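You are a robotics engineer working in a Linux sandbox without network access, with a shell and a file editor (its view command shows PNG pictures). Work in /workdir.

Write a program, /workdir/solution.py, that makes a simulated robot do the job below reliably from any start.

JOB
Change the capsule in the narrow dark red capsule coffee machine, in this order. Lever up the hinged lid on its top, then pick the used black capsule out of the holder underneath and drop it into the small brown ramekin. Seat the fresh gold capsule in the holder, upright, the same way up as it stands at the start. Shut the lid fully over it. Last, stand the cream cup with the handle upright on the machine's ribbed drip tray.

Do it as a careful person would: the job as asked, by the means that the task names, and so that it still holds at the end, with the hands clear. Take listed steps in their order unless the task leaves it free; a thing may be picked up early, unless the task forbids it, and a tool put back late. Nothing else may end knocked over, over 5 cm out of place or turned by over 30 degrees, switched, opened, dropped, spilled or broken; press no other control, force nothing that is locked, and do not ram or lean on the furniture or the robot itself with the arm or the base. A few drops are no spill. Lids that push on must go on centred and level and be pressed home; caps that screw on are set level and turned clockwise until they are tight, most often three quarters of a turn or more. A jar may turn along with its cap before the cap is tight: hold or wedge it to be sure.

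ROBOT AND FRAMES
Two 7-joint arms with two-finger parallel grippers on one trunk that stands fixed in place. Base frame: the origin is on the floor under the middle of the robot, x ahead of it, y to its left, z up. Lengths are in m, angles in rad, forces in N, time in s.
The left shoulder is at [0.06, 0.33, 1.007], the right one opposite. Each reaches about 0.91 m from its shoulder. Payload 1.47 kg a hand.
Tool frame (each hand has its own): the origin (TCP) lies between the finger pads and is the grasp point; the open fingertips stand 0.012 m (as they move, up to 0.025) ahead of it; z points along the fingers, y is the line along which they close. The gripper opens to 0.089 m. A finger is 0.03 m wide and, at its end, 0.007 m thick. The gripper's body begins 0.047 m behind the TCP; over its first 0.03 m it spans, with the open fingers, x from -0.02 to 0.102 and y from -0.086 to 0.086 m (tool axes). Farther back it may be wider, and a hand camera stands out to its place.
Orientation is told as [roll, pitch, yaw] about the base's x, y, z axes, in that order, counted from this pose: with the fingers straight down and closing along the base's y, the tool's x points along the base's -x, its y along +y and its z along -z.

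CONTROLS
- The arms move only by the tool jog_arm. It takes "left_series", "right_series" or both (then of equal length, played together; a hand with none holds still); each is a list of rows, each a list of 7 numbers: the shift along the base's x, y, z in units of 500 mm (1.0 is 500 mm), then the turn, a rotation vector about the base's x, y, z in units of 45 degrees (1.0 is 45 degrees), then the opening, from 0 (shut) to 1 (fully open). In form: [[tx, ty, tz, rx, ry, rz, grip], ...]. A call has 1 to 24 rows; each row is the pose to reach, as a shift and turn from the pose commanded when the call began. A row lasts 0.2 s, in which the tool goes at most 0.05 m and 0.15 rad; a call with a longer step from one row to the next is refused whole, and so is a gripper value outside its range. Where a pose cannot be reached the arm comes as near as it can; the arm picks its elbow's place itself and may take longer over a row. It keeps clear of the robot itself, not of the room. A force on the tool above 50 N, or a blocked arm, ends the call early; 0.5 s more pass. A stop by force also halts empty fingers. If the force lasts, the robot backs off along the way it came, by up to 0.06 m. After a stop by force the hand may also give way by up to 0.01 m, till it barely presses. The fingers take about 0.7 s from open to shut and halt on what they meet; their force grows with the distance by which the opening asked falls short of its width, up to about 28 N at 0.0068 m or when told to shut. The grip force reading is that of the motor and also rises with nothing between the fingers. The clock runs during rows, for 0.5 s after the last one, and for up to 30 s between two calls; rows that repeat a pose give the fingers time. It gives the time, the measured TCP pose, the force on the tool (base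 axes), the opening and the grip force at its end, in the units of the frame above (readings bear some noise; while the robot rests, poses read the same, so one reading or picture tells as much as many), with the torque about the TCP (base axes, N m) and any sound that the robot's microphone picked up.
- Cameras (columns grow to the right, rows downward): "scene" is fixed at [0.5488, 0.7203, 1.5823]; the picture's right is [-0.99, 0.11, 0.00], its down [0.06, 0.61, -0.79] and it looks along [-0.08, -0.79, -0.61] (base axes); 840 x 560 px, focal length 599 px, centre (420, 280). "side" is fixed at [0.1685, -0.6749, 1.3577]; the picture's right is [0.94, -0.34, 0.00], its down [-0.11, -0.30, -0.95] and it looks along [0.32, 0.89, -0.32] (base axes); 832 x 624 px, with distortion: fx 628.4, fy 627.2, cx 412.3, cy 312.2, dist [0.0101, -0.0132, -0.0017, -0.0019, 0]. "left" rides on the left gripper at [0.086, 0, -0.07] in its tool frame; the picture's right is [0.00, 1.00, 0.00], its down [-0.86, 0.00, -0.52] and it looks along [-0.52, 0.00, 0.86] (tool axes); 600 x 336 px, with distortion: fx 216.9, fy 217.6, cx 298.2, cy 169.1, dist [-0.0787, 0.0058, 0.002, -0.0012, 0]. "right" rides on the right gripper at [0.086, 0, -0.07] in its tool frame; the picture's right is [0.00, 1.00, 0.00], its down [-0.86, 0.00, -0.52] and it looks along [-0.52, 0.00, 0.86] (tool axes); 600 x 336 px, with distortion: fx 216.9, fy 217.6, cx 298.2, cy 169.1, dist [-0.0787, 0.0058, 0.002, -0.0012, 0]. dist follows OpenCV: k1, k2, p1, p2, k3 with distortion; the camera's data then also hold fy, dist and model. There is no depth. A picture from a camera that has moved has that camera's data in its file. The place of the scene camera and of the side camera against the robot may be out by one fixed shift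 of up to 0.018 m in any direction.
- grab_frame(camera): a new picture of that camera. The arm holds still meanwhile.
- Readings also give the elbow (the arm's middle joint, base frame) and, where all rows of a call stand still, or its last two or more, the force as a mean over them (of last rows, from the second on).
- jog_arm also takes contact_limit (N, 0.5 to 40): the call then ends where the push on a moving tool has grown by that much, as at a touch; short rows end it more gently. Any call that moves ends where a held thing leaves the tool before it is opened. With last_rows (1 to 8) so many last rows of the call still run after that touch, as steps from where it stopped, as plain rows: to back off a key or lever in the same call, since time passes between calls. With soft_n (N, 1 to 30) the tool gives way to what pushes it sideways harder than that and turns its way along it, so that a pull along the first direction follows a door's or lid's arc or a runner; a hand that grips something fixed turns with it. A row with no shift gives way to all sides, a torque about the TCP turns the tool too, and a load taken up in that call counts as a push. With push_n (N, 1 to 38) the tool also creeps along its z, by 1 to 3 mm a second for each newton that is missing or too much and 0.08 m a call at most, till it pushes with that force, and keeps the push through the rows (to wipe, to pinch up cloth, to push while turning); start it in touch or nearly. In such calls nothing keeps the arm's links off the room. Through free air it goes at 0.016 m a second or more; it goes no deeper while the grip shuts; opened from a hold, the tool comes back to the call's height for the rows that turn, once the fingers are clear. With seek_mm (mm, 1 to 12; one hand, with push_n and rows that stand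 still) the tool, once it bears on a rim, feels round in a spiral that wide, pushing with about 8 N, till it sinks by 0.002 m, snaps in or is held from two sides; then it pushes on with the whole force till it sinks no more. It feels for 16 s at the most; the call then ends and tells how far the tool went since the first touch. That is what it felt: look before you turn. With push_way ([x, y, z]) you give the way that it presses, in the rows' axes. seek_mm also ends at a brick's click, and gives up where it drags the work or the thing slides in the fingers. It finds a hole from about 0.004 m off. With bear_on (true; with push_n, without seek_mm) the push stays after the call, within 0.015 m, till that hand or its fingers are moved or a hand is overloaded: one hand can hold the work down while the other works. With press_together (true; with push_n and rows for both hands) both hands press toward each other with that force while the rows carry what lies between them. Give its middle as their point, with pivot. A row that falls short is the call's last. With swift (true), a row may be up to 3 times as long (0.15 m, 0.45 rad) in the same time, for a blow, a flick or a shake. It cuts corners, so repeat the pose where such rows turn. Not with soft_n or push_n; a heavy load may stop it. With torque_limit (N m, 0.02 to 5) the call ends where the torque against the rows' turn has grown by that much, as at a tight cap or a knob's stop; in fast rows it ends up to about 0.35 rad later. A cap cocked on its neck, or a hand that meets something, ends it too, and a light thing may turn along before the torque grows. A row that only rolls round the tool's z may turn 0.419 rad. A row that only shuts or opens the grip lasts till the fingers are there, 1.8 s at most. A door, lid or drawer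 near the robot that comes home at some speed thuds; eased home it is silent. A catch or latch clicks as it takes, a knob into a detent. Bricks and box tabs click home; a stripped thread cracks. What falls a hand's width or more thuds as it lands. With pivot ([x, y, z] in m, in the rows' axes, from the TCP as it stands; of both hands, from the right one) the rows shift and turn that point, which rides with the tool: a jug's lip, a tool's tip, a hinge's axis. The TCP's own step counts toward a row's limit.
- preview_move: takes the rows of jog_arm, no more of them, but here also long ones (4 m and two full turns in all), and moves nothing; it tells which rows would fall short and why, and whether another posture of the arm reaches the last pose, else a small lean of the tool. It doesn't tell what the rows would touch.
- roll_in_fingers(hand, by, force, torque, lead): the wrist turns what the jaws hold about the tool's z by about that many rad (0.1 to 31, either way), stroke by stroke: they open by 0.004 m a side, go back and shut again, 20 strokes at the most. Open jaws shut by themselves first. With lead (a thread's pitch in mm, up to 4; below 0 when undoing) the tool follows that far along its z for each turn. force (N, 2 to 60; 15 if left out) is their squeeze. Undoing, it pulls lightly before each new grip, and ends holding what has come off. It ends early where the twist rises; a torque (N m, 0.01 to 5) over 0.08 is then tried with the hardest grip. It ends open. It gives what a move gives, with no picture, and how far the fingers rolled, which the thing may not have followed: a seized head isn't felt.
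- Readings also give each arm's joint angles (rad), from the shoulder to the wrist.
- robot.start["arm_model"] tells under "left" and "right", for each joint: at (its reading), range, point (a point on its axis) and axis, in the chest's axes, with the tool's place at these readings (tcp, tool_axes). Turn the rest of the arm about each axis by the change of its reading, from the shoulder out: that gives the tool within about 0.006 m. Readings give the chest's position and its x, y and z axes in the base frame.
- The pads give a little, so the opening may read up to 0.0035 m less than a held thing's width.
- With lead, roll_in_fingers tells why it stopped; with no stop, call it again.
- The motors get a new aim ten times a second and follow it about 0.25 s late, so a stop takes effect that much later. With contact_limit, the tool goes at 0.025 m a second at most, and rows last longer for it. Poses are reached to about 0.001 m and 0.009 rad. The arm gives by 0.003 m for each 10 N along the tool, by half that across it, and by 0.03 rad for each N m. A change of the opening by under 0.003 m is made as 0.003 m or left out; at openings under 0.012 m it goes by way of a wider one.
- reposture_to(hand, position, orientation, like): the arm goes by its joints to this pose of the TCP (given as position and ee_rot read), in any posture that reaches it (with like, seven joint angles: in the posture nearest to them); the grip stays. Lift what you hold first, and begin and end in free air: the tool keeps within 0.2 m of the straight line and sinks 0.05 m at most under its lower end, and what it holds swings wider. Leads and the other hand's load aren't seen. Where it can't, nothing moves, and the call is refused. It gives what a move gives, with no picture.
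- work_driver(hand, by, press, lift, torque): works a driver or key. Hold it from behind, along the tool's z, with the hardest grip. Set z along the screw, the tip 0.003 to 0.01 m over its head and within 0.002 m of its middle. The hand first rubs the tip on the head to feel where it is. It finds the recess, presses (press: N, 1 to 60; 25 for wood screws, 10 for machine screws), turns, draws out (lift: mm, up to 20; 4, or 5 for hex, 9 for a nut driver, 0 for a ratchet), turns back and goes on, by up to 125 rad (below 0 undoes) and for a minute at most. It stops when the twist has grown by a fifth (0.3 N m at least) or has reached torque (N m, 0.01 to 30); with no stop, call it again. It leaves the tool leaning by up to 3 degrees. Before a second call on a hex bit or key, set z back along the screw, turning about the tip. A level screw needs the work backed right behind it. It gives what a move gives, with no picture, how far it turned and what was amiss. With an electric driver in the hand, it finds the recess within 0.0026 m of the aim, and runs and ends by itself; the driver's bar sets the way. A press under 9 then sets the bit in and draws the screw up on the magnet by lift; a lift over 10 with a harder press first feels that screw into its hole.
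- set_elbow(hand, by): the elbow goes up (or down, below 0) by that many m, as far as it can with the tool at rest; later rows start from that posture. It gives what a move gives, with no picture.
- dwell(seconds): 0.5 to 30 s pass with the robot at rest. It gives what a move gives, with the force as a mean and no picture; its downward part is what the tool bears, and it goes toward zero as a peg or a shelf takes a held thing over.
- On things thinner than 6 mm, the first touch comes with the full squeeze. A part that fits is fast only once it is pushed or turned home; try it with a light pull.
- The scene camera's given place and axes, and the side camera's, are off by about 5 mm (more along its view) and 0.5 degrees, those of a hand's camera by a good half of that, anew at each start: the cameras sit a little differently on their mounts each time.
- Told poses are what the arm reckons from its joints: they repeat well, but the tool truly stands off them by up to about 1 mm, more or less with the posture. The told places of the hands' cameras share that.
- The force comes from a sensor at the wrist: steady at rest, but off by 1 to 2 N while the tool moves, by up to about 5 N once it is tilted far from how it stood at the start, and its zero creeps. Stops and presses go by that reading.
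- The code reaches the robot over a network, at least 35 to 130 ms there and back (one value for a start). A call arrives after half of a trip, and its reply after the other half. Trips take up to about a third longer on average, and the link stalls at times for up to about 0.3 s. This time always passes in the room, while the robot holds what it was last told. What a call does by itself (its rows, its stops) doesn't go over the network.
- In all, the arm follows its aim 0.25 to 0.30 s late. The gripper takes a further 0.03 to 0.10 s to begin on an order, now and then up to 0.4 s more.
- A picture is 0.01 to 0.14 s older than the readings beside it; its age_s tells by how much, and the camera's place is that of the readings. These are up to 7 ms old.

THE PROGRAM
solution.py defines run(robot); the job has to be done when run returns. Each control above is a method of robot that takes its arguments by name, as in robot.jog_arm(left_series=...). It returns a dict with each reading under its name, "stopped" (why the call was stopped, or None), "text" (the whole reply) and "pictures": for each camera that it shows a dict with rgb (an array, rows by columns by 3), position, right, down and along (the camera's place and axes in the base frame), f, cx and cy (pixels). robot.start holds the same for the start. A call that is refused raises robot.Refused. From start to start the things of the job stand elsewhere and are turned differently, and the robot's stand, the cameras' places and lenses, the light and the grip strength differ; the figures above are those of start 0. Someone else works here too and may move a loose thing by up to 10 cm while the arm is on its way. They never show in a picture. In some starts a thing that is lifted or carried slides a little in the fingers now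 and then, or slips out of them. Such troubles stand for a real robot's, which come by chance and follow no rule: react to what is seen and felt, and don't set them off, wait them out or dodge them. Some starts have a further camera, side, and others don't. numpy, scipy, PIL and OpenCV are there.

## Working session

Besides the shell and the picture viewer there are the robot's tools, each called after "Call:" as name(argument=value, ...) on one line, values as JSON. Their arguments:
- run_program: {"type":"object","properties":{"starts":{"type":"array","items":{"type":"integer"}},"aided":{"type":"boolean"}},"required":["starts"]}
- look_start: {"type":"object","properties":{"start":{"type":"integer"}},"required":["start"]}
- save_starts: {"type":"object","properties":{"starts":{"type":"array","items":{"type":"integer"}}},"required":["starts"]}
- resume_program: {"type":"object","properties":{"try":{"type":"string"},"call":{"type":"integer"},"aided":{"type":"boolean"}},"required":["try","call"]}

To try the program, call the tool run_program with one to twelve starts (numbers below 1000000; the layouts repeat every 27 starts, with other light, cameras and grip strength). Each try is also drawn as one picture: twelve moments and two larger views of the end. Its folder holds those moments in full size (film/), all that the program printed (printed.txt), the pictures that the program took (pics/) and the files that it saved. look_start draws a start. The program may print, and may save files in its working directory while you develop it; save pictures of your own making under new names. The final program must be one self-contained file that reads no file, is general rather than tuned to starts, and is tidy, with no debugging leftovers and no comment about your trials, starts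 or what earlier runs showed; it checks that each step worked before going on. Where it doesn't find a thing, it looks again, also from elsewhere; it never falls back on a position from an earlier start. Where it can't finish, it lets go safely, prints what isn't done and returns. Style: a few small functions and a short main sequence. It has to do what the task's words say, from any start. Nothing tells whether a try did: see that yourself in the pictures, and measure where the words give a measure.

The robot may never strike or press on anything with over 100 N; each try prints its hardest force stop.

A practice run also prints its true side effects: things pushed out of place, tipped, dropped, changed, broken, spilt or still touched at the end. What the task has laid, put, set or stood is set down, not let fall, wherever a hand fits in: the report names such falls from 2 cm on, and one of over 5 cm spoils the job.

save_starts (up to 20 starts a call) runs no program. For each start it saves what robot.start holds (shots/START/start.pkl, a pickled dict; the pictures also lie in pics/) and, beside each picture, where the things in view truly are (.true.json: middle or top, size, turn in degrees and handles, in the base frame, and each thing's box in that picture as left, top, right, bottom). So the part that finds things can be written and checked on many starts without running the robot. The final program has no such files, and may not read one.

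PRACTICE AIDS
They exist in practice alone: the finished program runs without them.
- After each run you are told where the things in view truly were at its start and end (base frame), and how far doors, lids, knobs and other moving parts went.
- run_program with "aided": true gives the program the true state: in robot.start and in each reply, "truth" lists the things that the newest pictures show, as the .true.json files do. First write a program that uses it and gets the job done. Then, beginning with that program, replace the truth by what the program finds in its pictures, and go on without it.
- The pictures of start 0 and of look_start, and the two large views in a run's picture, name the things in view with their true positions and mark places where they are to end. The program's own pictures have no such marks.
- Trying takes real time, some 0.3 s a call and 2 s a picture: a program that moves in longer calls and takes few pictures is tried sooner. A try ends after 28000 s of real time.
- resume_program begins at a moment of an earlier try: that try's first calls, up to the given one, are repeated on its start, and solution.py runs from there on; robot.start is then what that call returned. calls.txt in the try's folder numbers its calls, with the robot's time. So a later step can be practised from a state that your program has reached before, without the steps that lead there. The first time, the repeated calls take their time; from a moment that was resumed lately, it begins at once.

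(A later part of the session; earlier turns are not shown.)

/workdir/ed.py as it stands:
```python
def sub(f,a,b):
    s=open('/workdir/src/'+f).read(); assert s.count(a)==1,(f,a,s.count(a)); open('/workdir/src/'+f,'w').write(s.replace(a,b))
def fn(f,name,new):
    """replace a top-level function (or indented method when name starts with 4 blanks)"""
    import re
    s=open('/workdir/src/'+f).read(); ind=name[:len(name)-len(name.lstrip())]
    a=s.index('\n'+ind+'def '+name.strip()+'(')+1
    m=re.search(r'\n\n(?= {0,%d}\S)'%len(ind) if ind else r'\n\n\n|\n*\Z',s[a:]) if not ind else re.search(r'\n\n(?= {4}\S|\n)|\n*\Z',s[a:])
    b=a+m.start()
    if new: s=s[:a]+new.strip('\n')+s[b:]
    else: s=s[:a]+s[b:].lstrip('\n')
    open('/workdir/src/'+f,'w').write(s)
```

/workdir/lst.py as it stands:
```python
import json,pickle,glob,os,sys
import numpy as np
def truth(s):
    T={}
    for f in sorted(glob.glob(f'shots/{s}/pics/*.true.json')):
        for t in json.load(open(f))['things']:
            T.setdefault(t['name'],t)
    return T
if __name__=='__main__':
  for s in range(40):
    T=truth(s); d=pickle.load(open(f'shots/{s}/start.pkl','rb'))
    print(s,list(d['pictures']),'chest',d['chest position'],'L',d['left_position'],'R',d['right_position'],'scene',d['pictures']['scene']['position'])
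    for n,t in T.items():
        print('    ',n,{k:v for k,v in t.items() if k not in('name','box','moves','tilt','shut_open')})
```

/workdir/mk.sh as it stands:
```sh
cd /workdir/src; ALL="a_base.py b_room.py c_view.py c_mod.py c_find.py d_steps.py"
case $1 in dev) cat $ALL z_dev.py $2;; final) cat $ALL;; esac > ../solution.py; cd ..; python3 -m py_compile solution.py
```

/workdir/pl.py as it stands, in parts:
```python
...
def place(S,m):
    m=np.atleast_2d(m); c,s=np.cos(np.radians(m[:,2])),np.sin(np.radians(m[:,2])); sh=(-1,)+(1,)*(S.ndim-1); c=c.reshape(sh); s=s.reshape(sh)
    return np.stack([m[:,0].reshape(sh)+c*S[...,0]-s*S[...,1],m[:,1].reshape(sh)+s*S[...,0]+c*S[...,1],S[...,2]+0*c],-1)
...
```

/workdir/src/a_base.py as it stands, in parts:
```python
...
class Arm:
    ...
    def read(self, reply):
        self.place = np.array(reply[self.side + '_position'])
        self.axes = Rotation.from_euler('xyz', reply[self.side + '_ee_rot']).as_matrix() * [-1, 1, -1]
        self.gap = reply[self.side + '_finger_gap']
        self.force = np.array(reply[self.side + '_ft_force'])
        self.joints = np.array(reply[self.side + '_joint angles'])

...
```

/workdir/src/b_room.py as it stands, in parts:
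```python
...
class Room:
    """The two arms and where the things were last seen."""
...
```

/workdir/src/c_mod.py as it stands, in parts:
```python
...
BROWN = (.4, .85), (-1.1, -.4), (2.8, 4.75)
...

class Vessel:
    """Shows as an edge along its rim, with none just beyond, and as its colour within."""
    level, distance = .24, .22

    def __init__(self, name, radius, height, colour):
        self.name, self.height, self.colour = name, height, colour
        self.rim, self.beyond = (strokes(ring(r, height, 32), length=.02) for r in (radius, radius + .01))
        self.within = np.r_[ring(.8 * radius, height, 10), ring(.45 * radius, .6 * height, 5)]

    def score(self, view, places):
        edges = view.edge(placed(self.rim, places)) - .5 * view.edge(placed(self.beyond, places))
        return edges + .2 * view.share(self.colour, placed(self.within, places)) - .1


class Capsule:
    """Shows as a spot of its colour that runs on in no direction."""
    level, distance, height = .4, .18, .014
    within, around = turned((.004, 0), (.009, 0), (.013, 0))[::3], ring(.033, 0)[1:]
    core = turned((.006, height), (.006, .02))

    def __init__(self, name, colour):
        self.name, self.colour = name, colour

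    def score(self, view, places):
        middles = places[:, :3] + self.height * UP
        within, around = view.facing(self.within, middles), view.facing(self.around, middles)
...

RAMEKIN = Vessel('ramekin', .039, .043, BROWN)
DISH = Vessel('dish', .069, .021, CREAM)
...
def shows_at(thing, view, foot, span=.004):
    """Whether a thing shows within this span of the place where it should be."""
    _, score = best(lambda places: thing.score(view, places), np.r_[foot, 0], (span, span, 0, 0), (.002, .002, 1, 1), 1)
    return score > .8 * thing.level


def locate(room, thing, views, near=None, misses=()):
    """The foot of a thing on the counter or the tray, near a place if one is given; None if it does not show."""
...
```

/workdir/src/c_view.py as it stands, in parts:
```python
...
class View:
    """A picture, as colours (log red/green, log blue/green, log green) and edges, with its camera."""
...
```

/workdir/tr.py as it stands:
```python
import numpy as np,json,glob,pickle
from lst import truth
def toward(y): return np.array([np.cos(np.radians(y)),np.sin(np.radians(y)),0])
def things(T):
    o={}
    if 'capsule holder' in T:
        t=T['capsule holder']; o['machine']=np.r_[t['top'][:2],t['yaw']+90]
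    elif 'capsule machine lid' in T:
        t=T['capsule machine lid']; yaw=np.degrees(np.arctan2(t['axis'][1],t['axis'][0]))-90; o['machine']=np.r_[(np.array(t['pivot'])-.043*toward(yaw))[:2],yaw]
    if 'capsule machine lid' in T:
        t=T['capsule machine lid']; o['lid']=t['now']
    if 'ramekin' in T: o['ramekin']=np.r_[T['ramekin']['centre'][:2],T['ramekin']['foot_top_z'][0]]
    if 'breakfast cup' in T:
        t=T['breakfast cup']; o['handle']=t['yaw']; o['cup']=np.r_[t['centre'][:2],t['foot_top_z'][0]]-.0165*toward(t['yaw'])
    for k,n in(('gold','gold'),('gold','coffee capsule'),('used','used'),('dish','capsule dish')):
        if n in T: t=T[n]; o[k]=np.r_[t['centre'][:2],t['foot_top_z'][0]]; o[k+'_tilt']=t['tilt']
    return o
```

```bash
cd /workdir && cat > t_fp.py <<'E'
import os,sys,glob,json,re; os.environ['OMP_NUM_THREADS']='1'
exec(''.join(open('/workdir/src/'+f).read() for f in 'a_base.py b_room.py c_view.py c_mod.py'.split()))
from tr import things; from data import pic; from lst import truth
np.set_printoptions(precision=2,suppress=True,linewidth=200)
L=[0]; _b=best
def best(*a,**k):
    r=_b(*a,**k); L[0]=r[1]; return r
N=[];F=[]
for run in sorted(glob.glob('runs/02[012]*')+glob.glob('runs/018*'))[int(sys.argv[1])::2]:
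    o=things(truth(int(run.split('start')[1])%27)); room=Room.__new__(Room); room.origin=np.r_[o['machine'][:2],0]; room.yaw=o['machine'][2]
    P=[pic(f) for f in sorted(glob.glob(run+'/p0[1-5]_*.pkl'))]; V=[View(p,p.get('mount',np.zeros(3))) for p in P]
    r=o['ramekin']; locate(room,RAMEKIN,V[:3]); t=L[0]; locate(room,RAMEKIN,V[:3],misses=[r]); F.append((t,L[0]))
    locate(room,RAMEKIN,V[4:5],r); t=L[0]; locate(room,RAMEKIN,V[4:5],r,[r]); a=L[0]; locate(room,RAMEKIN,V[3:4],o['cup'],[r]); N.append((t,a,L[0]))
print(np.percentile(np.c_[F,N],[0,10,50,90,100],axis=0))
E
python3 t_fp.py 0 > /tmp/o1 & python3 t_fp.py 1; wait; cat /tmp/o1
for k in "SHOWS cup False" "SHOWS ramekin False" "SHOWS used capsule False" "UPRIGHT False"; do cat runs/02[0-2]*/log.txt runs/01[89]*/log.txt | grep "$k" | awk '{print $NF}' | sort -rn | head -8 | tr '\n' ' '; echo $k; done
```

```text
[[0.43 0.08 0.34 0.   0.  ]
 [0.52 0.11 0.36 0.   0.  ]
 [0.58 0.12 0.42 0.02 0.03]
 [0.62 0.16 0.45 0.06 0.08]
 [0.66 0.17 0.46 0.07 0.12]]
[[0.43 0.09 0.35 0.   0.02]
 [0.53 0.09 0.38 0.   0.02]
 [0.59 0.13 0.41 0.03 0.05]
 [0.63 0.16 0.44 0.06 0.11]
 [0.65 0.17 0.46 0.08 0.13]]
0.19 0.01 0.01 0.01 0.01 0.01 0.0 0.0 SHOWS cup False
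SHOWS ramekin False
0.32 0.31 0.3 0.3 0.23 0.22 0.21 0.18 SHOWS used capsule False
UPRIGHT False
```

```bash
cd /workdir && for f in runs/02[0-2]*/log.txt runs/01[89]*/log.txt; do awk -v f=$f '/ pic /{p=$3" "$5} /SHOWS used capsule/ && p~/lies_in/ && $NF>0.08 && $NF<0.66{print substr(f,6,14),p,$(NF-1),$NF}' $f; done
```

```text
020_start2/log 16 find<lies_in_ramekin False 0.14
020_start2/log 22 find<lies_in_ramekin True 0.58
020_start6/log 22 find<lies_in_ramekin True 0.39
020_start7/log 22 find<lies_in_ramekin True 0.63
021_start101/l 14 find<lies_in_ramekin True 0.63
021_start107/l 14 find<lies_in_ramekin True 0.65
018_start1/log 26 find<lies_in_ramekin True 0.46
018_start2/log 17 find<lies_in_ramekin False 0.14
018_start6/log 22 find<lies_in_ramekin True 0.54
018_start9/log 22 find<lies_in_ramekin True 0.54
019_start16/lo 30 find<lies_in_ramekin True 0.49
019_start2/log 16 find<lies_in_ramekin False 0.18
019_start2/log 24 find<lies_in_ramekin False 0.13
019_start2/log 32 find<lies_in_ramekin False 0.15
019_start2/log 40 find<lies_in_ramekin False 0.15
019_start2/log 48 find<lies_in_ramekin False 0.12
019_start2/log 56 find<lies_in_ramekin False 0.13
019_start2/log 64 find<lies_in_ramekin False 0.12
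019_start5/log 14 find<lies_in_ramekin True 0.65
```

```bash
cd /workdir && grep -B3 "SHOWS cup False 0.19" runs/0[12]*/log.txt | sed 's/q \[[^]]*\]//' | cut -c1-200
```

```text
runs/018_start9/log.txt-    HANDLE 117 117.0
runs/018_start9/log.txt-234 331.9 jog r carry_cup<serve_cup [ 0.5597 -0.3768  0.9808] F [ 0.2 -0.2  0.5] o 0 g 0.0316    st cup[0.465,-0.383,0.898]/0/116.0
runs/018_start9/log.txt-235 pic 50 right carry_cup<serve_cup 
runs/018_start9/log.txt:    SHOWS cup False 0.19
```

```bash
cd /workdir && python3 - <<'E'
from ed import *
sub('c_mod.py','''class Vessel:
    """Shows as an edge along its rim, with none just beyond, and as its colour within."""
    level, distance = .24, .22

    def __init__(self, name, radius, height, colour):
        self.name, self.height, self.colour = name, height, colour
''','''# A thing is looked at from its distance. Its score has to reach its level in a search, and its trace at a known place.
class Vessel:
    """Shows as an edge along its rim, with none just beyond, and as its colour within."""
    distance = .22

    def __init__(self, name, radius, height, colour, level=.24, trace=.21):
        self.name, self.height, self.colour, self.level, self.trace = name, height, colour, level, trace
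''')
sub('c_mod.py',"    level, distance, height = .4, .18, .014\n","    distance, level, trace, height = .18, .4, .28, .014\n")
sub('c_mod.py',"RAMEKIN = Vessel('ramekin', .039, .043, BROWN)","RAMEKIN = Vessel('ramekin', .039, .043, BROWN, level=.19, trace=.13)")
sub('c_mod.py',"    return score > .8 * thing.level\n","    return score > thing.trace\n")
E
sh mk.sh final;  awk 'length>120{print FILENAME":"FNR": "length": "$0}' solution.py; cp -r src old/src_ctx6c; cat src/x_fault.py | head -3; sh mk.sh dev x_fault.py
```

```text
ROOM=[]; spied('__init__',lambda r,room,robot:ROOM.append(room),Room)
RNG=[]; LEFT={'remove_used_capsule':1,'seat_fresh_capsule':1,'serve_cup':1}
def FAULT(s,name,kw,who):
```

Call:
run_program(starts=[23,16,10,12,19,25], aided=true)

```text
start 23: the program ran to its end; ended at 628 s after 403 calls; force stops 0; side effects: none; picture: runs/024_start23/film.png
truly, at the start (base frame, m): capsule machine lid middle [0.723, 0.09, 1.097], turned to -0.0 degrees (shut 0.0, open 80.0); ramekin middle [0.756, -0.042, 0.881], turned -155.0 degrees; coffee capsule middle [0.56, 0.235, 0.877], turned 180.0 degrees; capsule holder top [0.735, 0.09, 1.065], turned -90.0 degrees; breakfast cup middle [0.517, -0.179, 0.898], turned 165.0 degrees; capsule machine drip tray top [0.722, 0.09, 0.88], turned -90.0 degrees
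truly, at the end (base frame, m): capsule machine lid middle [0.724, 0.091, 1.097], turned to -0.0 degrees (shut 0.0, open 80.0); coffee capsule middle [0.746, -0.041, 0.876], turned -1.0 degrees; ramekin middle [0.756, -0.042, 0.881], turned -155.0 degrees; coffee capsule middle [0.735, 0.092, 1.078], turned -172.0 degrees; capsule holder top [0.736, 0.091, 1.065], turned -90.0 degrees; breakfast cup middle [0.693, 0.087, 0.918], turned -164.0 degrees; capsule machine drip tray top [0.723, 0.091, 0.88], turned -90.0 degrees
truly, parts that move: capsule machine lid turns from 0 (shut) to 80 (open) degrees: -0 at the start, -0 to 80 on the way, -0 at the end; coffee machine switch turns from -7 (shut) to 7 (open) degrees: -7 at the start, -7 to -7 on the way, -7 at the end; coffee machine lid turns from 0 (shut) to 100 (open) degrees: -0 at the start, -0 to -0 on the way, -0 at the end; capsule machine power switch turns from 0 (shut) to 50 (open) degrees: 0 at the start, 0 to 0.1 on the way, 0.1 at the end; long coffee button slides from 0 (shut) to 3 (open) mm: -0 at the start, -0 to -0 on the way, -0 at the end; candle drawer slides from 0 (shut) to 328 (open) mm: 0 at the start, 0 to 0 on the way, 0 at the end; espresso button slides from 0 (shut) to 3 (open) mm: -0 at the start, -0 to -0 on the way, -0 at the end; kettle lid turns from 0 (shut) to 82 (open) degrees: -0 at the start, -0 to -0 on the way, -0 at the end
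remove_used_capsule: the left arm was stopped on its way (injected slip)
seat_fresh_capsule: the left arm was stopped on its way (injected slip)
serve_cup: the right arm was stopped on its way (injected slip)
Done.
calls 400 previews 94 real 1417

start 16: the program ran to its end; ended at 494 s after 338 calls; force stops 1, the hardest at 50 N; side effects: none; picture: runs/024_start16/film.png
truly, at the start (base frame, m): capsule machine lid middle [0.61, -0.412, 1.097], turned to -0.0 degrees (shut 0.0, open 80.0); ramekin middle [0.395, -0.421, 0.881], turned -108.0 degrees; coffee capsule middle [0.598, -0.194, 0.877], turned 135.0 degrees; capsule holder top [0.619, -0.421, 1.065], turned -135.0 degrees; breakfast cup middle [0.165, -0.546, 0.898], turned -58.0 degrees; capsule machine drip tray top [0.61, -0.412, 0.88], turned -135.0 degrees
truly, at the end (base frame, m): capsule machine lid middle [0.61, -0.413, 1.097], turned to -0.0 degrees (shut 0.0, open 80.0); coffee capsule middle [0.403, -0.429, 0.876], turned -86.0 degrees; ramekin middle [0.395, -0.421, 0.881], turned -108.0 degrees; coffee capsule middle [0.62, -0.422, 1.078], turned -29.0 degrees; capsule holder top [0.619, -0.421, 1.065], turned -135.0 degrees; breakfast cup middle [0.615, -0.398, 0.918], turned 10.0 degrees; capsule machine drip tray top [0.61, -0.412, 0.88], turned -135.0 degrees
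truly, parts that move: capsule machine lid turns from 0 (shut) to 80 (open) degrees: -0 at the start, -0 to 79.4 on the way, -0 at the end; coffee machine switch turns from -7 (shut) to 7 (open) degrees: -7 at the start, -7 to -7 on the way, -7 at the end; coffee machine lid turns from 0 (shut) to 100 (open) degrees: -0 at the start, -0 to -0 on the way, -0 at the end; kettle switch turns from 0 (shut) to 14 (open) degrees: 0 at the start, 0 to 0 on the way, 0 at the end; kettle lid turns from 0 (shut) to 82 (open) degrees: -0 at the start, -0 to -0 on the way, -0 at the end; tea towel drawer slides from 0 (shut) to 328 (open) mm: -0 at the start, -0 to -0 on the way, -0 at the end; long coffee button slides from 0 (shut) to 3 (open) mm: -0 at the start, -0 to -0 on the way, -0 at the end; espresso button slides from 0 (shut) to 3 (open) mm: -0 at the start, -0 to -0 on the way, -0 at the end
remove_used_capsule: the right arm was stopped on its way (injected slip)
seat_fresh_capsule: the right arm was stopped on its way (injected slip)
serve_cup: the right arm was stopped on its way (injected slip)
Done.
calls 335 previews 76 real 1137

start 10: the program ran to its end; ended at 342 s after 243 calls; force stops 0; side effects: none; picture: runs/024_start10/film.png
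truly, at the start (base frame, m): capsule machine lid middle [0.623, 0.09, 1.097], turned to -0.0 degrees (shut 0.0, open 80.0); ramekin middle [0.546, -0.072, 0.881], turned 120.0 degrees; coffee capsule middle [0.46, 0.235, 0.877], turned 180.0 degrees; capsule holder top [0.635, 0.09, 1.065], turned -90.0 degrees; breakfast cup middle [0.439, -0.37, 0.898], turned -134.0 degrees; capsule machine drip tray top [0.622, 0.09, 0.88], turned -90.0 degrees
truly, at the end (base frame, m): capsule machine lid middle [0.622, 0.09, 1.097], turned to -0.0 degrees (shut 0.0, open 80.0); coffee capsule middle [0.546, -0.073, 0.877], turned -140.0 degrees; ramekin middle [0.546, -0.072, 0.881], turned 120.0 degrees; coffee capsule middle [0.634, 0.091, 1.078], turned -177.0 degrees; capsule holder top [0.634, 0.09, 1.065], turned -90.0 degrees; breakfast cup middle [0.605, 0.076, 0.918], turned -91.0 degrees; capsule machine drip tray top [0.621, 0.091, 0.88], turned -90.0 degrees; blender lid middle [0.72, 0.39, 1.222], turned -90.0 degrees; coffee machine lid middle [0.738, -0.23, 1.166], turned to -0.0 degrees (shut 0.0, open 100.0); capsule dish middle [0.5, 0.24, 0.871], turned 180.0 degrees; blender jug middle [0.72, 0.365, 1.113], turned -90.0 degrees; blender speed dial middle [0.627, 0.39, 0.945], turned to 0.0 degrees (shut 0.0, open 120.0)
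truly, parts that move: capsule machine lid turns from 0 (shut) to 80 (open) degrees: -0 at the start, -0 to 78.9 on the way, -0 at the end; blender speed dial turns from 0 (shut) to 120 (open) degrees: 0 at the start, 0 to 0 on the way, 0 at the end; coffee machine lid turns from 0 (shut) to 100 (open) degrees: -0 at the start, -0 to -0 on the way, -0 at the end; coffee machine switch turns from -7 (shut) to 7 (open) degrees: -7 at the start, -7 to -7 on the way, -7 at the end; kettle lid turns from 0 (shut) to 82 (open) degrees: -0 at the start, -0 to -0 on the way, -0 at the end; kettle switch turns from 0 (shut) to 14 (open) degrees: 0 at the start, 0 to 0 on the way, 0 at the end; tea towel drawer slides from 0 (shut) to 328 (open) mm: -0 at the start, -0 to -0 on the way, -0 at the end; capsule machine power switch turns from 0 (shut) to 50 (open) degrees: 0 at the start, 0 to 0.1 on the way, 0.1 at the end
remove_used_capsule: the left arm was stopped on its way (injected slip)
Done.
calls 242 previews 55 real 693

start 12: the program ran to its end; ended at 610 s after 425 calls; force stops 0; side effects: capsule tipped; capsule was dropped, not set down; picture: runs/024_start12/film.png
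truly, at the start (base frame, m): capsule machine lid middle [0.673, 0.04, 1.097], turned to -0.0 degrees (shut 0.0, open 80.0); ramekin middle [0.588, -0.124, 0.881], turned 103.0 degrees; coffee capsule middle [0.51, 0.185, 0.877], turned 180.0 degrees; capsule holder top [0.685, 0.04, 1.065], turned -90.0 degrees; breakfast cup middle [0.459, -0.128, 0.898], turned -110.0 degrees; capsule machine drip tray top [0.672, 0.04, 0.88], turned -90.0 degrees
truly, at the end (base frame, m): capsule machine lid middle [0.724, 0.04, 1.147], turned to 80.0 degrees (shut 0.0, open 80.0); coffee capsule middle [0.592, -0.128, 0.877], turned 121.0 degrees; ramekin middle [0.588, -0.124, 0.881], turned 103.0 degrees; coffee capsule middle [0.149, 0.097, 0.058], turned -180.0 degrees; capsule holder top [0.686, 0.041, 1.065], turned -90.0 degrees; breakfast cup middle [0.459, -0.128, 0.898], turned -110.0 degrees; capsule machine drip tray top [0.673, 0.041, 0.88], turned -90.0 degrees; blender lid middle [0.77, 0.34, 1.222], turned -90.0 degrees
truly, parts that move: capsule machine lid turns from 0 (shut) to 80 (open) degrees: -0 at the start, -0 to 80 on the way, 80 at the end; capsule machine power switch turns from 0 (shut) to 50 (open) degrees: 0 at the start, 0 to 0.1 on the way, 0.1 at the end; long coffee button slides from 0 (shut) to 3 (open) mm: -0 at the start, -0 to -0 on the way, -0 at the end; coffee machine switch turns from -7 (shut) to 7 (open) degrees: -7 at the start, -7 to -7 on the way, -7 at the end; coffee machine lid turns from 0 (shut) to 100 (open) degrees: -0 at the start, -0 to -0 on the way, -0 at the end; espresso button slides from 0 (shut) to 3 (open) mm: -0 at the start, -0 to -0 on the way, -0 at the end; candle drawer slides from 0 (shut)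 to 328 (open) mm: 0 at the start, 0 to 0 on the way, 0 at the end; blender speed dial turns from 0 (shut) to 120 (open) degrees: 0 at the start, 0 to 0 on the way, 0 at the end
remove_used_capsule: the left arm was stopped on its way (injected slip)
seat_fresh_capsule: the left arm was stopped on its way (stopped in row 8 (left hand): the held thing left the tool; the commanded pose is now the measured one)
seat_fresh_capsule: the left arm was stopped on its way (injected slip)
seat_fresh_capsule: the fresh capsule does not show between the fingers
seat_fresh_capsule: the left arm was stopped on its way (stopped in row 12 (left hand): the held thing left the tool; the commanded pose is now the measured one)
seat_fresh_capsule: the fresh capsule is not to be seen
seat_fresh_capsule: the fresh capsule is not to be seen
seat_fresh_capsule: the fresh capsule is not to be seen
seat_fresh_capsule: the fresh capsule is not to be seen
seat_fresh_capsule: the fresh capsule is not to be seen
Not done: seat fresh capsule, shut lid, serve cup
calls 423 previews 109 real 1379

start 19: the program ran to its end; ended at 459 s after 304 calls; force stops 0; side effects: none; picture: runs/024_start19/film.png
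truly, at the start (base frame, m): capsule machine lid middle [0.673, 0.09, 1.097], turned to -0.0 degrees (shut 0.0, open 80.0); ramekin middle [0.487, -0.079, 0.881], turned -141.0 degrees; coffee capsule middle [0.51, 0.235, 0.877], turned 180.0 degrees; capsule holder top [0.685, 0.09, 1.065], turned -90.0 degrees; breakfast cup middle [0.487, -0.342, 0.898], turned 32.0 degrees; capsule machine drip tray top [0.672, 0.09, 0.88], turned -90.0 degrees
truly, at the end (base frame, m): capsule machine lid middle [0.673, 0.091, 1.097], turned to -0.0 degrees (shut 0.0, open 80.0); coffee capsule middle [0.48, -0.085, 0.876], turned 110.0 degrees; ramekin middle [0.487, -0.079, 0.881], turned -141.0 degrees; coffee capsule middle [0.686, 0.091, 1.078], turned 7.0 degrees; capsule holder top [0.686, 0.091, 1.065], turned -90.0 degrees; breakfast cup middle [0.667, 0.106, 0.918], turned 66.0 degrees; capsule machine drip tray top [0.673, 0.091, 0.88], turned -90.0 degrees; capsule dish middle [0.55, 0.24, 0.871], turned -180.0 degrees
truly, parts that move: capsule machine lid turns from 0 (shut) to 80 (open) degrees: -0 at the start, -0 to 79.8 on the way, -0 at the end; coffee machine switch turns from -7 (shut) to 7 (open) degrees: -7 at the start, -7 to -7 on the way, -7 at the end; kettle switch turns from 0 (shut) to 14 (open) degrees: 0 at the start, 0 to 0 on the way, 0 at the end; kettle lid turns from 0 (shut) to 82 (open) degrees: -0 at the start, -0 to -0 on the way, -0 at the end; coffee machine lid turns from 0 (shut) to 100 (open) degrees: -0 at the start, -0 to -0 on the way, -0 at the end; tea towel drawer slides from 0 (shut) to 328 (open) mm: -0 at the start, -0 to -0 on the way, -0 at the end; capsule machine power switch turns from 0 (shut) to 50 (open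) degrees: 0 at the start, 0 to 0.1 on the way, 0.1 at the end; long coffee button slides from 0 (shut) to 3 (open) mm: -0 at the start, -0 to -0 on the way, -0 at the end
remove_used_capsule: the left arm was stopped on its way (injected slip)
seat_fresh_capsule: the left arm was stopped on its way (injected slip)
Done.
calls 302 previews 71 real 988

start 25: the program ran to its end; ended at 743 s after 645 calls; force stops 0; side effects: cup tipped; picture: runs/024_start25/film.png
truly, at the start (base frame, m): capsule machine lid middle [0.723, 0.04, 1.097], turned to -0.0 degrees (shut 0.0, open 80.0); ramekin middle [0.58, 0.01, 0.881], turned -38.0 degrees; coffee capsule middle [0.56, 0.185, 0.877], turned 180.0 degrees; capsule holder top [0.735, 0.04, 1.065], turned -90.0 degrees; breakfast cup middle [0.561, -0.264, 0.898], turned -98.0 degrees; capsule machine drip tray top [0.722, 0.04, 0.88], turned -90.0 degrees
truly, at the end (base frame, m): capsule machine lid middle [0.722, 0.042, 1.097], turned to -0.0 degrees (shut 0.0, open 80.0); coffee capsule middle [0.59, 0.059, 0.877], turned -178.0 degrees; ramekin middle [0.583, 0.061, 0.881], turned -40.0 degrees; coffee capsule middle [0.733, 0.042, 1.078], turned 178.0 degrees; capsule holder top [0.734, 0.042, 1.065], turned -91.0 degrees; breakfast cup middle [0.604, -0.229, 0.892], turned -124.0 degrees; capsule machine drip tray top [0.721, 0.042, 0.88], turned -91.0 degrees
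truly, parts that move: capsule machine lid turns from 0 (shut) to 80 (open) degrees: -0 at the start, -0 to 79.1 on the way, -0 at the end; coffee machine switch turns from -7 (shut) to 7 (open) degrees: -7 at the start, -7 to -7 on the way, -7 at the end; coffee machine lid turns from 0 (shut) to 100 (open) degrees: -0 at the start, -0 to -0 on the way, -0 at the end; kettle lid turns from 0 (shut) to 82 (open) degrees: -0 at the start, -0 to -0 on the way, -0 at the end; kettle switch turns from 0 (shut) to 14 (open) degrees: 0 at the start, 0 to 0 on the way, 0 at the end; long coffee button slides from 0 (shut) to 3 (open) mm: -0 at the start, -0 to -0 on the way, -0 at the end; candle drawer slides from 0 (shut) to 328 (open) mm: 0 at the start, 0 to 0 on the way, 0 at the end; espresso button slides from 0 (shut) to 3 (open) mm: -0 at the start, -0 to -0 on the way, -0 at the end
open_lid: the left arm was stopped on its way (fell short)
serve_cup: the right arm was stopped on its way (injected slip)
serve_cup: the cup is not to be seen
serve_cup: the cup has been moved
serve_cup: the cup is not to be seen
serve_cup: the cup is not to be seen
serve_cup: the cup has been moved
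serve_cup: the cup has been moved
serve_cup: the cup is not to be seen
serve_cup: the cup has been moved
serve_cup: the cup is not to be seen
Not done: serve cup
calls 644 previews 212 real 2267
```

```bash
cd /workdir; f=runs/024_start25/log.txt; n=$(grep -n STUCK $f | head -1 | cut -d: -f1); sed -n "$((n-12)),$((n+12))p" $f | grep -v "LOC\|AFAR" | cut -c1-185; echo; n=$(grep -n FAULT $f | head -1 | cut -d: -f1); sed -n "$((n-6)),$((n+8))p" $f | sed 's/q \[[^]]*\]//' | cut -c1-200
```

```text
29 44.0 jog l pinch_bar<open_lid [0.622  0.0629 1.0959] F [0.  0.1 0. ] o 0 g 0.032 q [-1.8 -0.6  2.1  2.3 -0.1 -1.1 -1. ]   
30 46.0 jog l pinch_bar<open_lid [0.6531 0.0482 1.0977] F [ 0.2 -0.2 -0.1] o 0 g 0.032 q [-1.9 -0.7  2.1  2.2 -0.1 -1.1 -1. ]   
31 47.0 jog l fingers<pinch_bar [0.6532 0.0482 1.0979] F [ 0.  -0.2 -0.1] o 0 g 0.0161 q [-1.9 -0.7  2.1  2.2 -0.1 -1.1 -1. ]   
32 48.7 jog l fingers<pinch_bar [0.6532 0.0481 1.0962] F [-2.3  1.1 -3.1] o 0 g 0.0099 q [-1.9 -0.7  2.1  2.2 -0.1 -1.1 -1. ]   ne lid0.0
33 51.3 jog r release_catch<open_lid [ 0.669  -0.0057  0.9088] F [-7.5 -7.8 27.7] o 9 g 0.0 q [ 2.7 -1.2 -1.7  1.6 -1.4  0.9 -2.4]   ne lid0.1
34 52.0 jog l pull_bar<release_catch [0.6533 0.0482 1.0966] F [  2.9  -0.1 -14.3] o 30 g 0.0099 q [-1.9 -0.7  2.1  2.2 -0.1 -1.1 -1. ]   
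35 52.8 jog l pull_bar<release_catch [0.6535 0.0485 1.0972] F [  1.6   0.2 -21.7] o 30 g 0.0099 q [-1.9 -0.6  2.1  2.2 -0.1 -1.  -1. ]   
36 53.6 jog l pull_bar<release_catch [0.6565 0.0488 1.1217] F [ 5.7 -1.2 -0.9] o 28 g 0.0099 q [-1.9 -0.6  2.1  2.1 -0.1 -1.  -1. ]   ne lid13.3
37 58.0 jog l swing_lid<open_lid [0.7207 0.0493 1.2022] F [ 1.3  3.4 -6.9] o 28 g 0.0099 q [-2.5 -0.9  1.8  0.6 -1.6 -1.1  1.3]   ne lid63.9
38 59.9 jog l fingers<release_bar [0.7199 0.0488 1.203 ] F [ 0.1 -0.1 -0.2] o 28 g 0.0325 q [-2.5 -0.9  1.8  0.5 -1.6 -1.1  1.3]   ne lid64.1
39 61.4 jog l release_bar<open_lid [0.6715 0.0774 1.2417] F [-0.1  0.1 -0.3] o 30 g 0.0325 q [-2.2 -0.7  1.6  1.  -1.6 -1.1  1. ]   ne lid64.0
40 63.0 jog l release_bar<open_lid [0.6845 0.0766 1.2423] F [0.2 0.1 0.2] o 29 g 0.0325 q [-2.6 -0.8  1.7  0.5 -1.6 -1.2  1.4]   
    STUCK the left arm was stopped on its way (fell short)
41 64.6 jog l let_go [0.6386 0.1022 1.2711] F [ 0.2 -0.2 -0.4] o 29 g 0.0325 q [-2.2 -0.6  1.6  1.  -1.7 -1.2  1.1]   
42 65.6 jog l withdraw<let_go [0.5847 0.1028 1.2706] F [-0.2 -0.4 -0.2] o 28 g 0.0325 q [-1.8 -0.5  1.4  1.3 -1.9 -1.1  1. ]   
43 preview withdraw<let_go ['row 2, 3, 4, 5 (row 2: joint 6 at its end (1 is at the shoulder); short by 0.008 m and 0.0']
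44 67.4 jog l withdraw<let_go [0.4061 0.2268 1.2712] F [ 0.1 -0.1  0. ] o 29 g 0.0325 q [-1.1 -0.7  0.4  2.  -1.9 -1.4  0.6]   
45 72.8 rep l unwind<withdraw [0.3296 0.2796 1.2503] F [0.1 0.1 0.2] o 29 g 0.0325 q [ 0.7 -0.5 -0.3  1.6 -0.1  2.  -2.5]   ne lid63.9
46 74.4 jog r let_go [ 0.6467 -0.0238  0.9384] F [ 0.4 -0.4  0.3] o 0 g 0.0 q [ 2.6 -1.1 -1.7  1.7 -1.3  1.  -2.4]   
47 75.8 jog r withdraw<let_go [ 0.5843 -0.0239  1.0612] F [ 0.4 -0.1  0. ] o 0 g 0.0 q [ 2.4 -0.9 -1.4  1.8 -1.1  1.2 -2.4]   
49 79.2 jog r withdraw<let_go [ 0.3295 -0.28    1.2505] F [ 0.3 -0.4  0.5] o 0 g 0.0 q [ 1.7 -0.8 -0.6  1.6 -0.5  2.2 -1.9]   
50 81.4 rep r unwind<withdraw [ 0.3302 -0.2802  1.2496] F [-0.1  0.   0.2] o 0 g 0.0 q [ 0.4 -0.5 -0.1  1.6 -0.1  2.  -2.6]   
51 83.3 jog l survey<look_round [0.3296 0.28   1.2499] F [ 0.  -0.4  0.1] o 0 g 0.0889 q [ 0.7 -0.5 -0.3  1.6 -0.1  2.  -2.5]   
52 84.7 jog r survey<look_round [ 0.3302 -0.2799  1.2497] F [-0.2 -0.1  0.3] o 0 g 0.0889 q [ 0.4 -0.5 -0.1  1.6 -0.1  2.  -2.6]   
53 pic 7 left survey<look_round used[0.735,0.04,1.078]/0/180.0

    HANDLE 261 -98.0
189 275.1 jog r carry_cup<serve_cup [ 0.5564 -0.2013  0.9799] F [ 0.  -0.2  0.5] o 0 g 0.032    
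190 pic 39 right carry_cup<serve_cup 
    SHOWS cup True 0.44
191 279.0 jog r touch<carry_cup [ 0.5568 -0.2018  0.9346] F [ 0.4 -0.2  0.6] o 1 g 0.032    
192 280.2 jog r fingers<grip [ 0.5569 -0.2021  0.9349] F [ 0.2 -1.1  1.5] o 0 g 0.0117    st cup[0.558,-0.262,0.899]/2/-101.0
    FAULT row 3 of 16
193 282.9 jog r carry_cup<serve_cup [ 0.572  -0.111   0.9566] F [ 0.5 -0.2  0.6] o 0 g 0.0  injected slip  st cup[0.596,-0.222,0.894]/52/-115.0
    STUCK the right arm was stopped on its way (injected slip)
194 284.5 jog l let_go [0.3297 0.2796 1.3102] F [ 0.1  0.3 -0.4] o 1 g 0.0283    st cup[0.603,-0.229,0.892]/69/-124.0
195 285.3 jog l withdraw<let_go [0.3297 0.2795 1.31  ] F [ 0.1  0.3 -0.4] o 1 g 0.0283    st cup[0.604,-0.229,0.892]/69/-124.0
197 286.4 jog l withdraw<let_go [0.3293 0.2798 1.2497] F [ 0.3  0.3 -0.3] o 0 g 0.0283    
198 288.1 jog r let_go [ 0.5253 -0.113   0.9946] F [ 0.2 -0.4  0.5] o 0 g 0.0    
199 289.1 jog r withdraw<let_go [ 0.5257 -0.1126  1.0595] F [ 0.3 -0.1  0.3] o 0 g 0.0    
201 292.1 jog r withdraw<let_go [ 0.3298 -0.2793  1.2503] F [ 0.8 -0.1  0.3] o 0 g 0.0    
```

```bash
cd /workdir && f=runs/024_start12/log.txt; for n in $(grep -n "left t" $f | cut -d: -f1); do sed -n "$((n-3)),$((n+4))p" $f | sed 's/q \[[^]]*\]//; s/<[a-z_]*//; s/the held thing left the tool/SLIP/' | grep -v STUCK | cut -c1-170; echo; done
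```

```text
131 206.3 jog l pick_up [0.5086 0.1861 0.901 ] F [-0.2  0.1  0.4] o 0 g 0.04    
132 207.4 jog l fingers [0.5086 0.186  0.9011] F [-0.1  0.4  0.2] o 0 g 0.0288    gold[0.51,0.185,0.878]/0/180.0
133 208.4 jog l pick_up [0.5079 0.186  0.9155] F [-0.2  0.   0.2] o 1 g 0.0288    gold[0.51,0.186,0.892]/0/180.0
134 210.5 jog l lower_into_holder [0.589  0.0426 0.9462] F [-0.2  0.3  0.1] o 0 g 0.0  STOP 8 (left hand): SLIP  gold[0.52,0.081,0.873]/0/-180.0
135 213.0 jog l let_go [0.5588 0.042  0.9993] F [-0.3  0.2  0.2] o 0 g 0.0    
136 214.0 jog l withdraw [0.5359 0.0419 1.0604] F [0. 0. 0.] o 1 g 0.0    
138 216.8 jog l withdraw [0.3298 0.2795 1.2505] F [-0.2 -0.1  0. ] o 1 g 0.0    

132 207.4 jog l fingers [0.5086 0.186  0.9011] F [-0.1  0.4  0.2] o 0 g 0.0288    gold[0.51,0.185,0.878]/0/180.0
133 208.4 jog l pick_up [0.5079 0.186  0.9155] F [-0.2  0.   0.2] o 1 g 0.0288    gold[0.51,0.186,0.892]/0/180.0
134 210.5 jog l lower_into_holder [0.589  0.0426 0.9462] F [-0.2  0.3  0.1] o 0 g 0.0  STOP 8 (left hand): SLIP  gold[0.52,0.081,0.873]/0/-180.0
135 213.0 jog l let_go [0.5588 0.042  0.9993] F [-0.3  0.2  0.2] o 0 g 0.0    
136 214.0 jog l withdraw [0.5359 0.0419 1.0604] F [0. 0. 0.] o 1 g 0.0    
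138 216.8 jog l withdraw [0.3298 0.2795 1.2505] F [-0.2 -0.1  0. ] o 1 g 0.0    
139 218.2 jog l survey [0.3294 0.2794 1.2506] F [-0.2  0.1  0.3] o 1 g 0.0888    

268 396.3 jog l pick_up [0.4809 0.0673 0.8966] F [-0.3  0.4  0.4] o 1 g 0.04    
269 397.3 jog l fingers [0.481  0.0674 0.8968] F [-0.5  0.3  0.4] o 1 g 0.0292    gold[0.482,0.067,0.874]/0/84.0
270 398.4 jog l pick_up [0.481  0.0674 0.9119] F [-0.5  0.1  0.3] o 1 g 0.0292    gold[0.482,0.067,0.889]/0/84.0
271 401.4 jog l lower_into_holder [0.5882 0.0426 1.1323] F [-0.5  0.1  0.1] o 1 g 0.0  STOP 12 (left hand): SLIP ['heard: thud'] gold[0.438,0.091,0.887]/58/96.0
272 403.2 jog l let_go [0.5582 0.0437 1.1843] F [-0.4  0.   0.2] o 1 g 0.0   ['heard: thud'] gold[0.149,0.097,0.058]/108/-180.0
273 404.1 jog l withdraw [0.5354 0.0437 1.1838] F [-0.3  0.2  0.1] o 1 g 0.0    
275 406.6 jog l withdraw [0.3303 0.2802 1.2489] F [-0.4 -0.4 -0.1] o 1 g 0.0    

269 397.3 jog l fingers [0.481  0.0674 0.8968] F [-0.5  0.3  0.4] o 1 g 0.0292    gold[0.482,0.067,0.874]/0/84.0
270 398.4 jog l pick_up [0.481  0.0674 0.9119] F [-0.5  0.1  0.3] o 1 g 0.0292    gold[0.482,0.067,0.889]/0/84.0
271 401.4 jog l lower_into_holder [0.5882 0.0426 1.1323] F [-0.5  0.1  0.1] o 1 g 0.0  STOP 12 (left hand): SLIP ['heard: thud'] gold[0.438,0.091,0.887]/58/96.0
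272 403.2 jog l let_go [0.5582 0.0437 1.1843] F [-0.4  0.   0.2] o 1 g 0.0   ['heard: thud'] gold[0.149,0.097,0.058]/108/-180.0
273 404.1 jog l withdraw [0.5354 0.0437 1.1838] F [-0.3  0.2  0.1] o 1 g 0.0    
275 406.6 jog l withdraw [0.3303 0.2802 1.2489] F [-0.4 -0.4 -0.1] o 1 g 0.0    
276 407.7 jog l survey [0.3299 0.3304 1.2495] F [-0.6  0.3  0.4] o 1 g 0.0884    
```

```bash
cd /workdir && f=runs/024_start25/log.txt; grep "jog" $f | sed -n "5,12p" | cut -c1-150; grep "LID" $f | tr '\n' ' '; n=$(grep -n "LID" $f | sed -n 2p | cut -d: -f1); sed -n "$((n+1)),$((n+10))p" $f | cut -c1-150;  echo; for f in runs/02[1-4]*/log.txt; do echo -n "${f:5:12} "; grep "fingers<pinch_bar" $f | sed -n '2p;$p' | sed 's/.*q \(\[[^]]*\]\).*/\1/' | tr -s ' ' | tr '\n' ' '; echo; done
```

```text
13 16.4 jog r withdraw<find [ 0.3292 -0.2802  1.2502] F [ 0.2  0.  -0.1] o 0 g 0.0281 q [ 0.5 -0.5 -0.2  1.6 -0.1  2.  -2.6]   
16 20.1 jog l find<look_round [0.5906 0.0064 1.0325] F [ 0.1 -0.1 -0.1] o 0 g 0.0889 q [ 0.7  0.5 -0.2  1.1  0.1  1.5 -2.9]   e dish[0.6,0.19,0.871]/0
19 23.2 jog l look_at_front<open_lid [0.5831 0.0428 1.1695] F [ 0.1 -0.1  0. ] o 0 g 0.0889 q [ 0.8  0.  -0.2  1.7 -0.4  1.  -2.4]   
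21 24.3 jog l withdraw<open_lid [0.583  0.0427 1.1699] F [ 0.2 -0.2  0.1] o 0 g 0.0889 q [ 0.8  0.  -0.2  1.7 -0.4  1.  -2.4]   
23 26.7 jog l withdraw<open_lid [0.3296 0.2801 1.2502] F [ 0.1  0.4 -0.3] o 0 g 0.0889 q [ 0.8 -0.5 -0.3  1.6 -0.2  2.  -2.4]   
25 32.0 jog r touch_tray<open_lid [ 0.6677 -0.0049  0.9303] F [-0.3 -0.3  0.9] o 0 g 0.0 q [ 2.7 -1.1 -1.7  1.6 -1.3  1.  -2.4]   amekin[0.583,0.061,0
26 34.6 jog r touch<touch_tray [ 0.6677 -0.0057  0.9088] F [0.3 0.1 1. ] o 0 g 0.0 q [ 2.7 -1.2 -1.7  1.6 -1.4  1.  -2.4] STOP 10 (right hand): touch 
27 35.7 jog r touch<touch_tray [ 0.6689 -0.0059  0.9088] F [ 0.1 -0.3  1. ] o 0 g 0.0 q [ 2.7 -1.2 -1.7  1.6 -1.4  1.  -2.4] STOP 3 (right hand): touc
    LID 1 -0.0     LID 63 63.9     LID 64 64.3     LID 1 -0.0     LID 1 -0.0     LID 2 -0.0     LID 1 -0.0     LID 1 -0.0     LID 1 -0.0 65 102.6 jog l withdraw<survey [0.5843 0.0433 1.1696] F [-0.3  0.  -0.1] o 0 g 0.0884 q [ 0.7  0.  -0.1  1.6 -0.4  1.  -2.4]   
67 105.2 jog l withdraw<survey [0.3294 0.2802 1.2491] F [ 0.   0.  -0.3] o 1 g 0.0884 q [ 0.7 -0.5 -0.3  1.6 -0.1  2.  -2.5]   
68 pic 12 left survey<look_round 
69 pic 13 right survey<look_round 
70 pic 14 scene survey<look_round 
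    AFAR err [ 0.  -2.5] -2.0 0.39
    LOC dish 3 err [ 5.6 -8.5] 0.47
    LOC cup 3 err [-1.3 -0.2] 0.48
    LOC ramekin 3 err [-0.2  0.8] 0.52
71 114.8 jog l look_into_holder<remove_used_capsule [0.7028 0.0442 1.1767] F [ 0.3  0.  -0.4] o 1 g 0.0884 q [ 0.6  0.6 -0.2  0.9 -0.1  1.2 -2.7]   

021_start100 [-0.3 0.3 0.8 2.4 0. -1.1 -1.8] [ 0.7 0.1 -0.4 1.7 0.5 0.4 -1.8] 
021_start101 [ 0.2 0.2 0. 2.5 -0.2 -1.2 -1.5] [ 0.6 0.1 -0.3 1.7 0.6 0.5 -2. ] 
021_start102 [-0.2 0.4 0.6 2.2 -0.1 -1.1 -1.8] [ 0.5 0.3 -0.3 1.4 0.6 0.5 -1.9] 
021_start103 [-0.2 0.5 0.8 2.2 0.1 -1.1 -2. ] [ 0.5 0.4 -0.2 1.3 0.5 0.5 -1.7] 
021_start104 
021_start105 [ 0.1 0.3 0.1 2.3 -0.3 -1.1 -1.5] [ 0.4 0.3 -0.2 1.4 0.7 0.6 -2. ] 
021_start106 [-1.8 -0.7 2. 2.2 -0.1 -1.1 -0.9] [ 0.8 0.4 -0.5 1.3 0.6 0.5 -1.8] 
021_start107 [ 0.1 0.2 0.1 2.5 -0.2 -1.2 -1.5] [ 0.6 0.1 -0.4 1.7 0.6 0.5 -2. ] 
021_start108 [-0. 0.2 0.3 2.5 -0.2 -1.2 -1.6] [ 0.5 0.1 -0.2 1.7 0.6 0.5 -2. ] 
022_start104 [-0.3 0.4 0.7 2.3 -0. -1.1 -1.9] [ 0.5 0.3 -0.3 1.4 0.6 0.5 -1.9] 
022_start118 [ 0. 0.2 0.5 2.6 0. -1.2 -1.7] [ 0.6 -0. -0.2 1.9 0.4 0.4 -1.7] 
022_start119 [ 0. 0.1 0.2 2.6 -0.2 -1.2 -1.5] [ 0.5 -0.1 -0.2 1.9 0.5 0.4 -1.9] 
022_start121 [ 0.3 0.2 -0.1 2.5 -0.2 -1.2 -1.5] [ 0.5 0.1 -0.3 1.7 0.6 0.5 -2. ] 
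022_start122 [-0.1 0.3 0.5 2.4 -0. -1.1 -1.7] [ 0.6 0.1 -0.2 1.6 0.5 0.4 -1.8] 
022_start123 [-0.4 0.2 0.9 2.6 0.1 -1.2 -1.8] [ 1.8 -0.3 -1.4 1.9 -0.2 0.4 -1.3] 
022_start124 [ 0.4 -0.4 -0.3 2.6 -2.5 0.9 1. ] [-0.2 -0.2 -0. 2.1 -0.2 0.3 -1. ] 
022_start125 [ 0.1 0.2 0.1 2.5 -0.2 -1.2 -1.5] [ 0.6 0.1 -0.3 1.7 0.6 0.5 -2. ] 
022_start126 [-0.2 0.3 0.6 2.4 -0. -1.1 -1.8] [ 0.7 0.1 -0.4 1.6 0.5 0.4 -1.8] 
024_start10/ [-0.3 0.2 0.8 2.6 0. -1.2 -1.8] [ 0.5 -0. -0.2 1.9 0.4 0.4 -1.7] 
024_start12/ [-0.4 0.5 1. 2.3 0.2 -1.1 -2.1] [-0.4 0.5 1. 2.3 0.2 -1.1 -2.1] 
024_start16/ [-0.1 -0.4 0.1 2.6 -2.5 0.8 1.1] [-0. -0.2 -0.1 2.1 -0.3 0.3 -1. ] 
024_start19/ [ 0.2 0.3 0.2 2.4 -0.1 -1.1 -1.6] [ 0.8 0.2 -0.5 1.6 0.6 0.5 -1.9] 
024_start23/ [-0.2 0.4 0.6 2.2 -0.1 -1.1 -1.8] [ 0.4 0.3 -0.2 1.4 0.5 0.5 -1.8] 
024_start25/ [-1.9 -0.7 2.1 2.2 -0.1 -1.1 -1. ] [ 0.7 0.4 -0.5 1.3 0.7 0.6 -1.8] 
```

```bash
cd /workdir && python3 - <<'E'
import glob,re,numpy as np
from tr import things,toward; from lst import truth
for f in sorted(glob.glob('runs/0[12]*/log.txt')):
    L=open(f).read().split('\n'); s=int(f.split('start')[1].split('/')[0]); m=things(truth(s%27))['machine']
    loc=lambda p:np.array([(p[:2]-m[:2])@toward(m[2])[:2],(p[:2]-m[:2])@toward(m[2]+90)[:2],p[2]]).round(2).tolist()
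    for i,l in enumerate(L):
        if re.match(r'\d+ [\d.]+ jog',l) and ('held thing left' in l or 'injected slip' in l):
            p=np.array([float(x) for x in re.search(r'\[([^\]]*)\]',l).group(1).split()]); who=l.split()[4].split('<')[0]
            if p[2]<1.0 and 'cup' not in who: continue
            key='st cup' if 'cup' in who else '(?:gold|used)'; last=None
            for k in L[i:i+9]:
                g=re.findall(key+r'\[([^\]]*)\]/(\d*)',k)
                if g: last=g[-1]
            print(f[5:17],'nat' if 'held' in l else 'inj',who[:12],loc(p),last and (loc(np.array(eval(last[0]))),last[1]))
E
```

```text
012_start5/l nat take_used_ca [-0.14, 0.0, 1.14] ([-0.5, -0.21, 0.01], '109')
015_start16/ nat take_from_ho [-0.01, 0.0, 1.14] ([0.0, -0.0, 1.08], '0')
016_start16/ nat take_from_ho [-0.01, 0.0, 1.14] ([0.0, -0.0, 1.08], '0')
016_start16/ nat take_from_ho [-0.09, 0.0, 1.13] ([-0.14, -0.03, 0.87], '109')
018_start1/l inj lower_into_h [-0.09, 0.0, 1.05] ([-0.12, 0.0, 0.87], '109')
018_start2/l inj lower_into_h [-0.1, 0.0, 1.11] ([-0.12, -0.07, 0.87], '108')
018_start3/l nat lower_into_h [-0.1, 0.0, 1.04] ([-0.17, 0.05, 0.87], '109')
018_start4/l inj take_from_ho [-0.0, 0.0, 1.13] ([0.0, 0.0, 1.08], '0')
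018_start4/l nat take_from_ho [-0.07, 0.0, 1.14] ([-0.14, 0.11, 0.88], '109')
018_start6/l inj take_from_ho [-0.1, 0.0, 1.14] ([-0.23, 0.09, 0.87], '108')
018_start6/l inj lower_into_h [-0.09, 0.0, 1.05] ([-0.15, 0.04, 0.87], '109')
018_start9/l inj carry_cup [-0.14, -0.43, 0.95] ([-0.15, -0.5, 0.9], '0')
019_start16/ inj drop_in_rame [-0.1, -0.0, 1.02] ([-0.14, 0.03, 0.87], '108')
019_start2/l inj lower_into_h [-0.1, 0.0, 1.11] ([-0.22, 0.03, 0.87], '108')
019_start4/l inj take_from_ho [-0.0, 0.0, 1.12] ([0.0, 0.0, 1.08], '0')
019_start4/l inj lower_into_h [-0.1, 0.0, 1.05] ([-0.15, -0.04, 0.87], '108')
019_start5/l inj carry_cup [-0.12, -0.01, 0.97] ([-0.13, -0.08, 0.9], '0')
019_start6/l inj take_from_ho [-0.1, 0.0, 1.13] ([-0.22, 0.05, 0.87], '109')
019_start6/l inj lower_into_h [-0.1, 0.0, 1.05] ([-0.18, -0.09, 0.87], '108')
020_start16/ inj drop_in_rame [-0.1, 0.0, 1.02] ([-0.03, 0.01, 0.89], '108')
020_start2/l inj lower_into_h [-0.1, 0.0, 1.11] ([-0.11, -0.02, 0.87], '108')
020_start4/l inj take_from_ho [-0.0, 0.0, 1.13] ([0.0, 0.0, 1.08], '0')
020_start4/l inj lower_into_h [-0.1, 0.0, 1.05] ([-0.14, -0.08, 0.87], '108')
020_start6/l inj take_from_ho [-0.1, 0.0, 1.13] ([-0.11, -0.02, 0.87], '108')
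020_start6/l inj lower_into_h [-0.1, 0.0, 1.05] ([-0.16, -0.01, 0.87], '0')
024_start12/ inj take_from_ho [-0.0, 0.0, 1.13] ([0.0, 0.0, 1.08], '0')
024_start12/ inj lower_into_h [-0.0, 0.0, 1.13] ([-0.03, -0.03, 0.89], '108')
024_start12/ nat lower_into_h [-0.1, 0.0, 1.13] ([-0.54, 0.06, 0.06], '108')
024_start16/ inj drop_in_rame [-0.1, 0.0, 1.02] ([-0.17, -0.08, 0.87], '108')
024_start16/ inj carry_cup [-0.29, -0.29, 0.97] ([-0.25, -0.36, 0.9], '0')
024_start23/ inj lower_into_h [-0.1, 0.0, 1.13] ([-0.12, -0.0, 0.87], '109')
024_start23/ inj carry_cup [-0.16, -0.08, 0.96] ([-0.17, -0.14, 0.9], '0')
024_start25/ inj carry_cup [-0.16, -0.15, 0.96] ([-0.13, -0.27, 0.89], '69')
```

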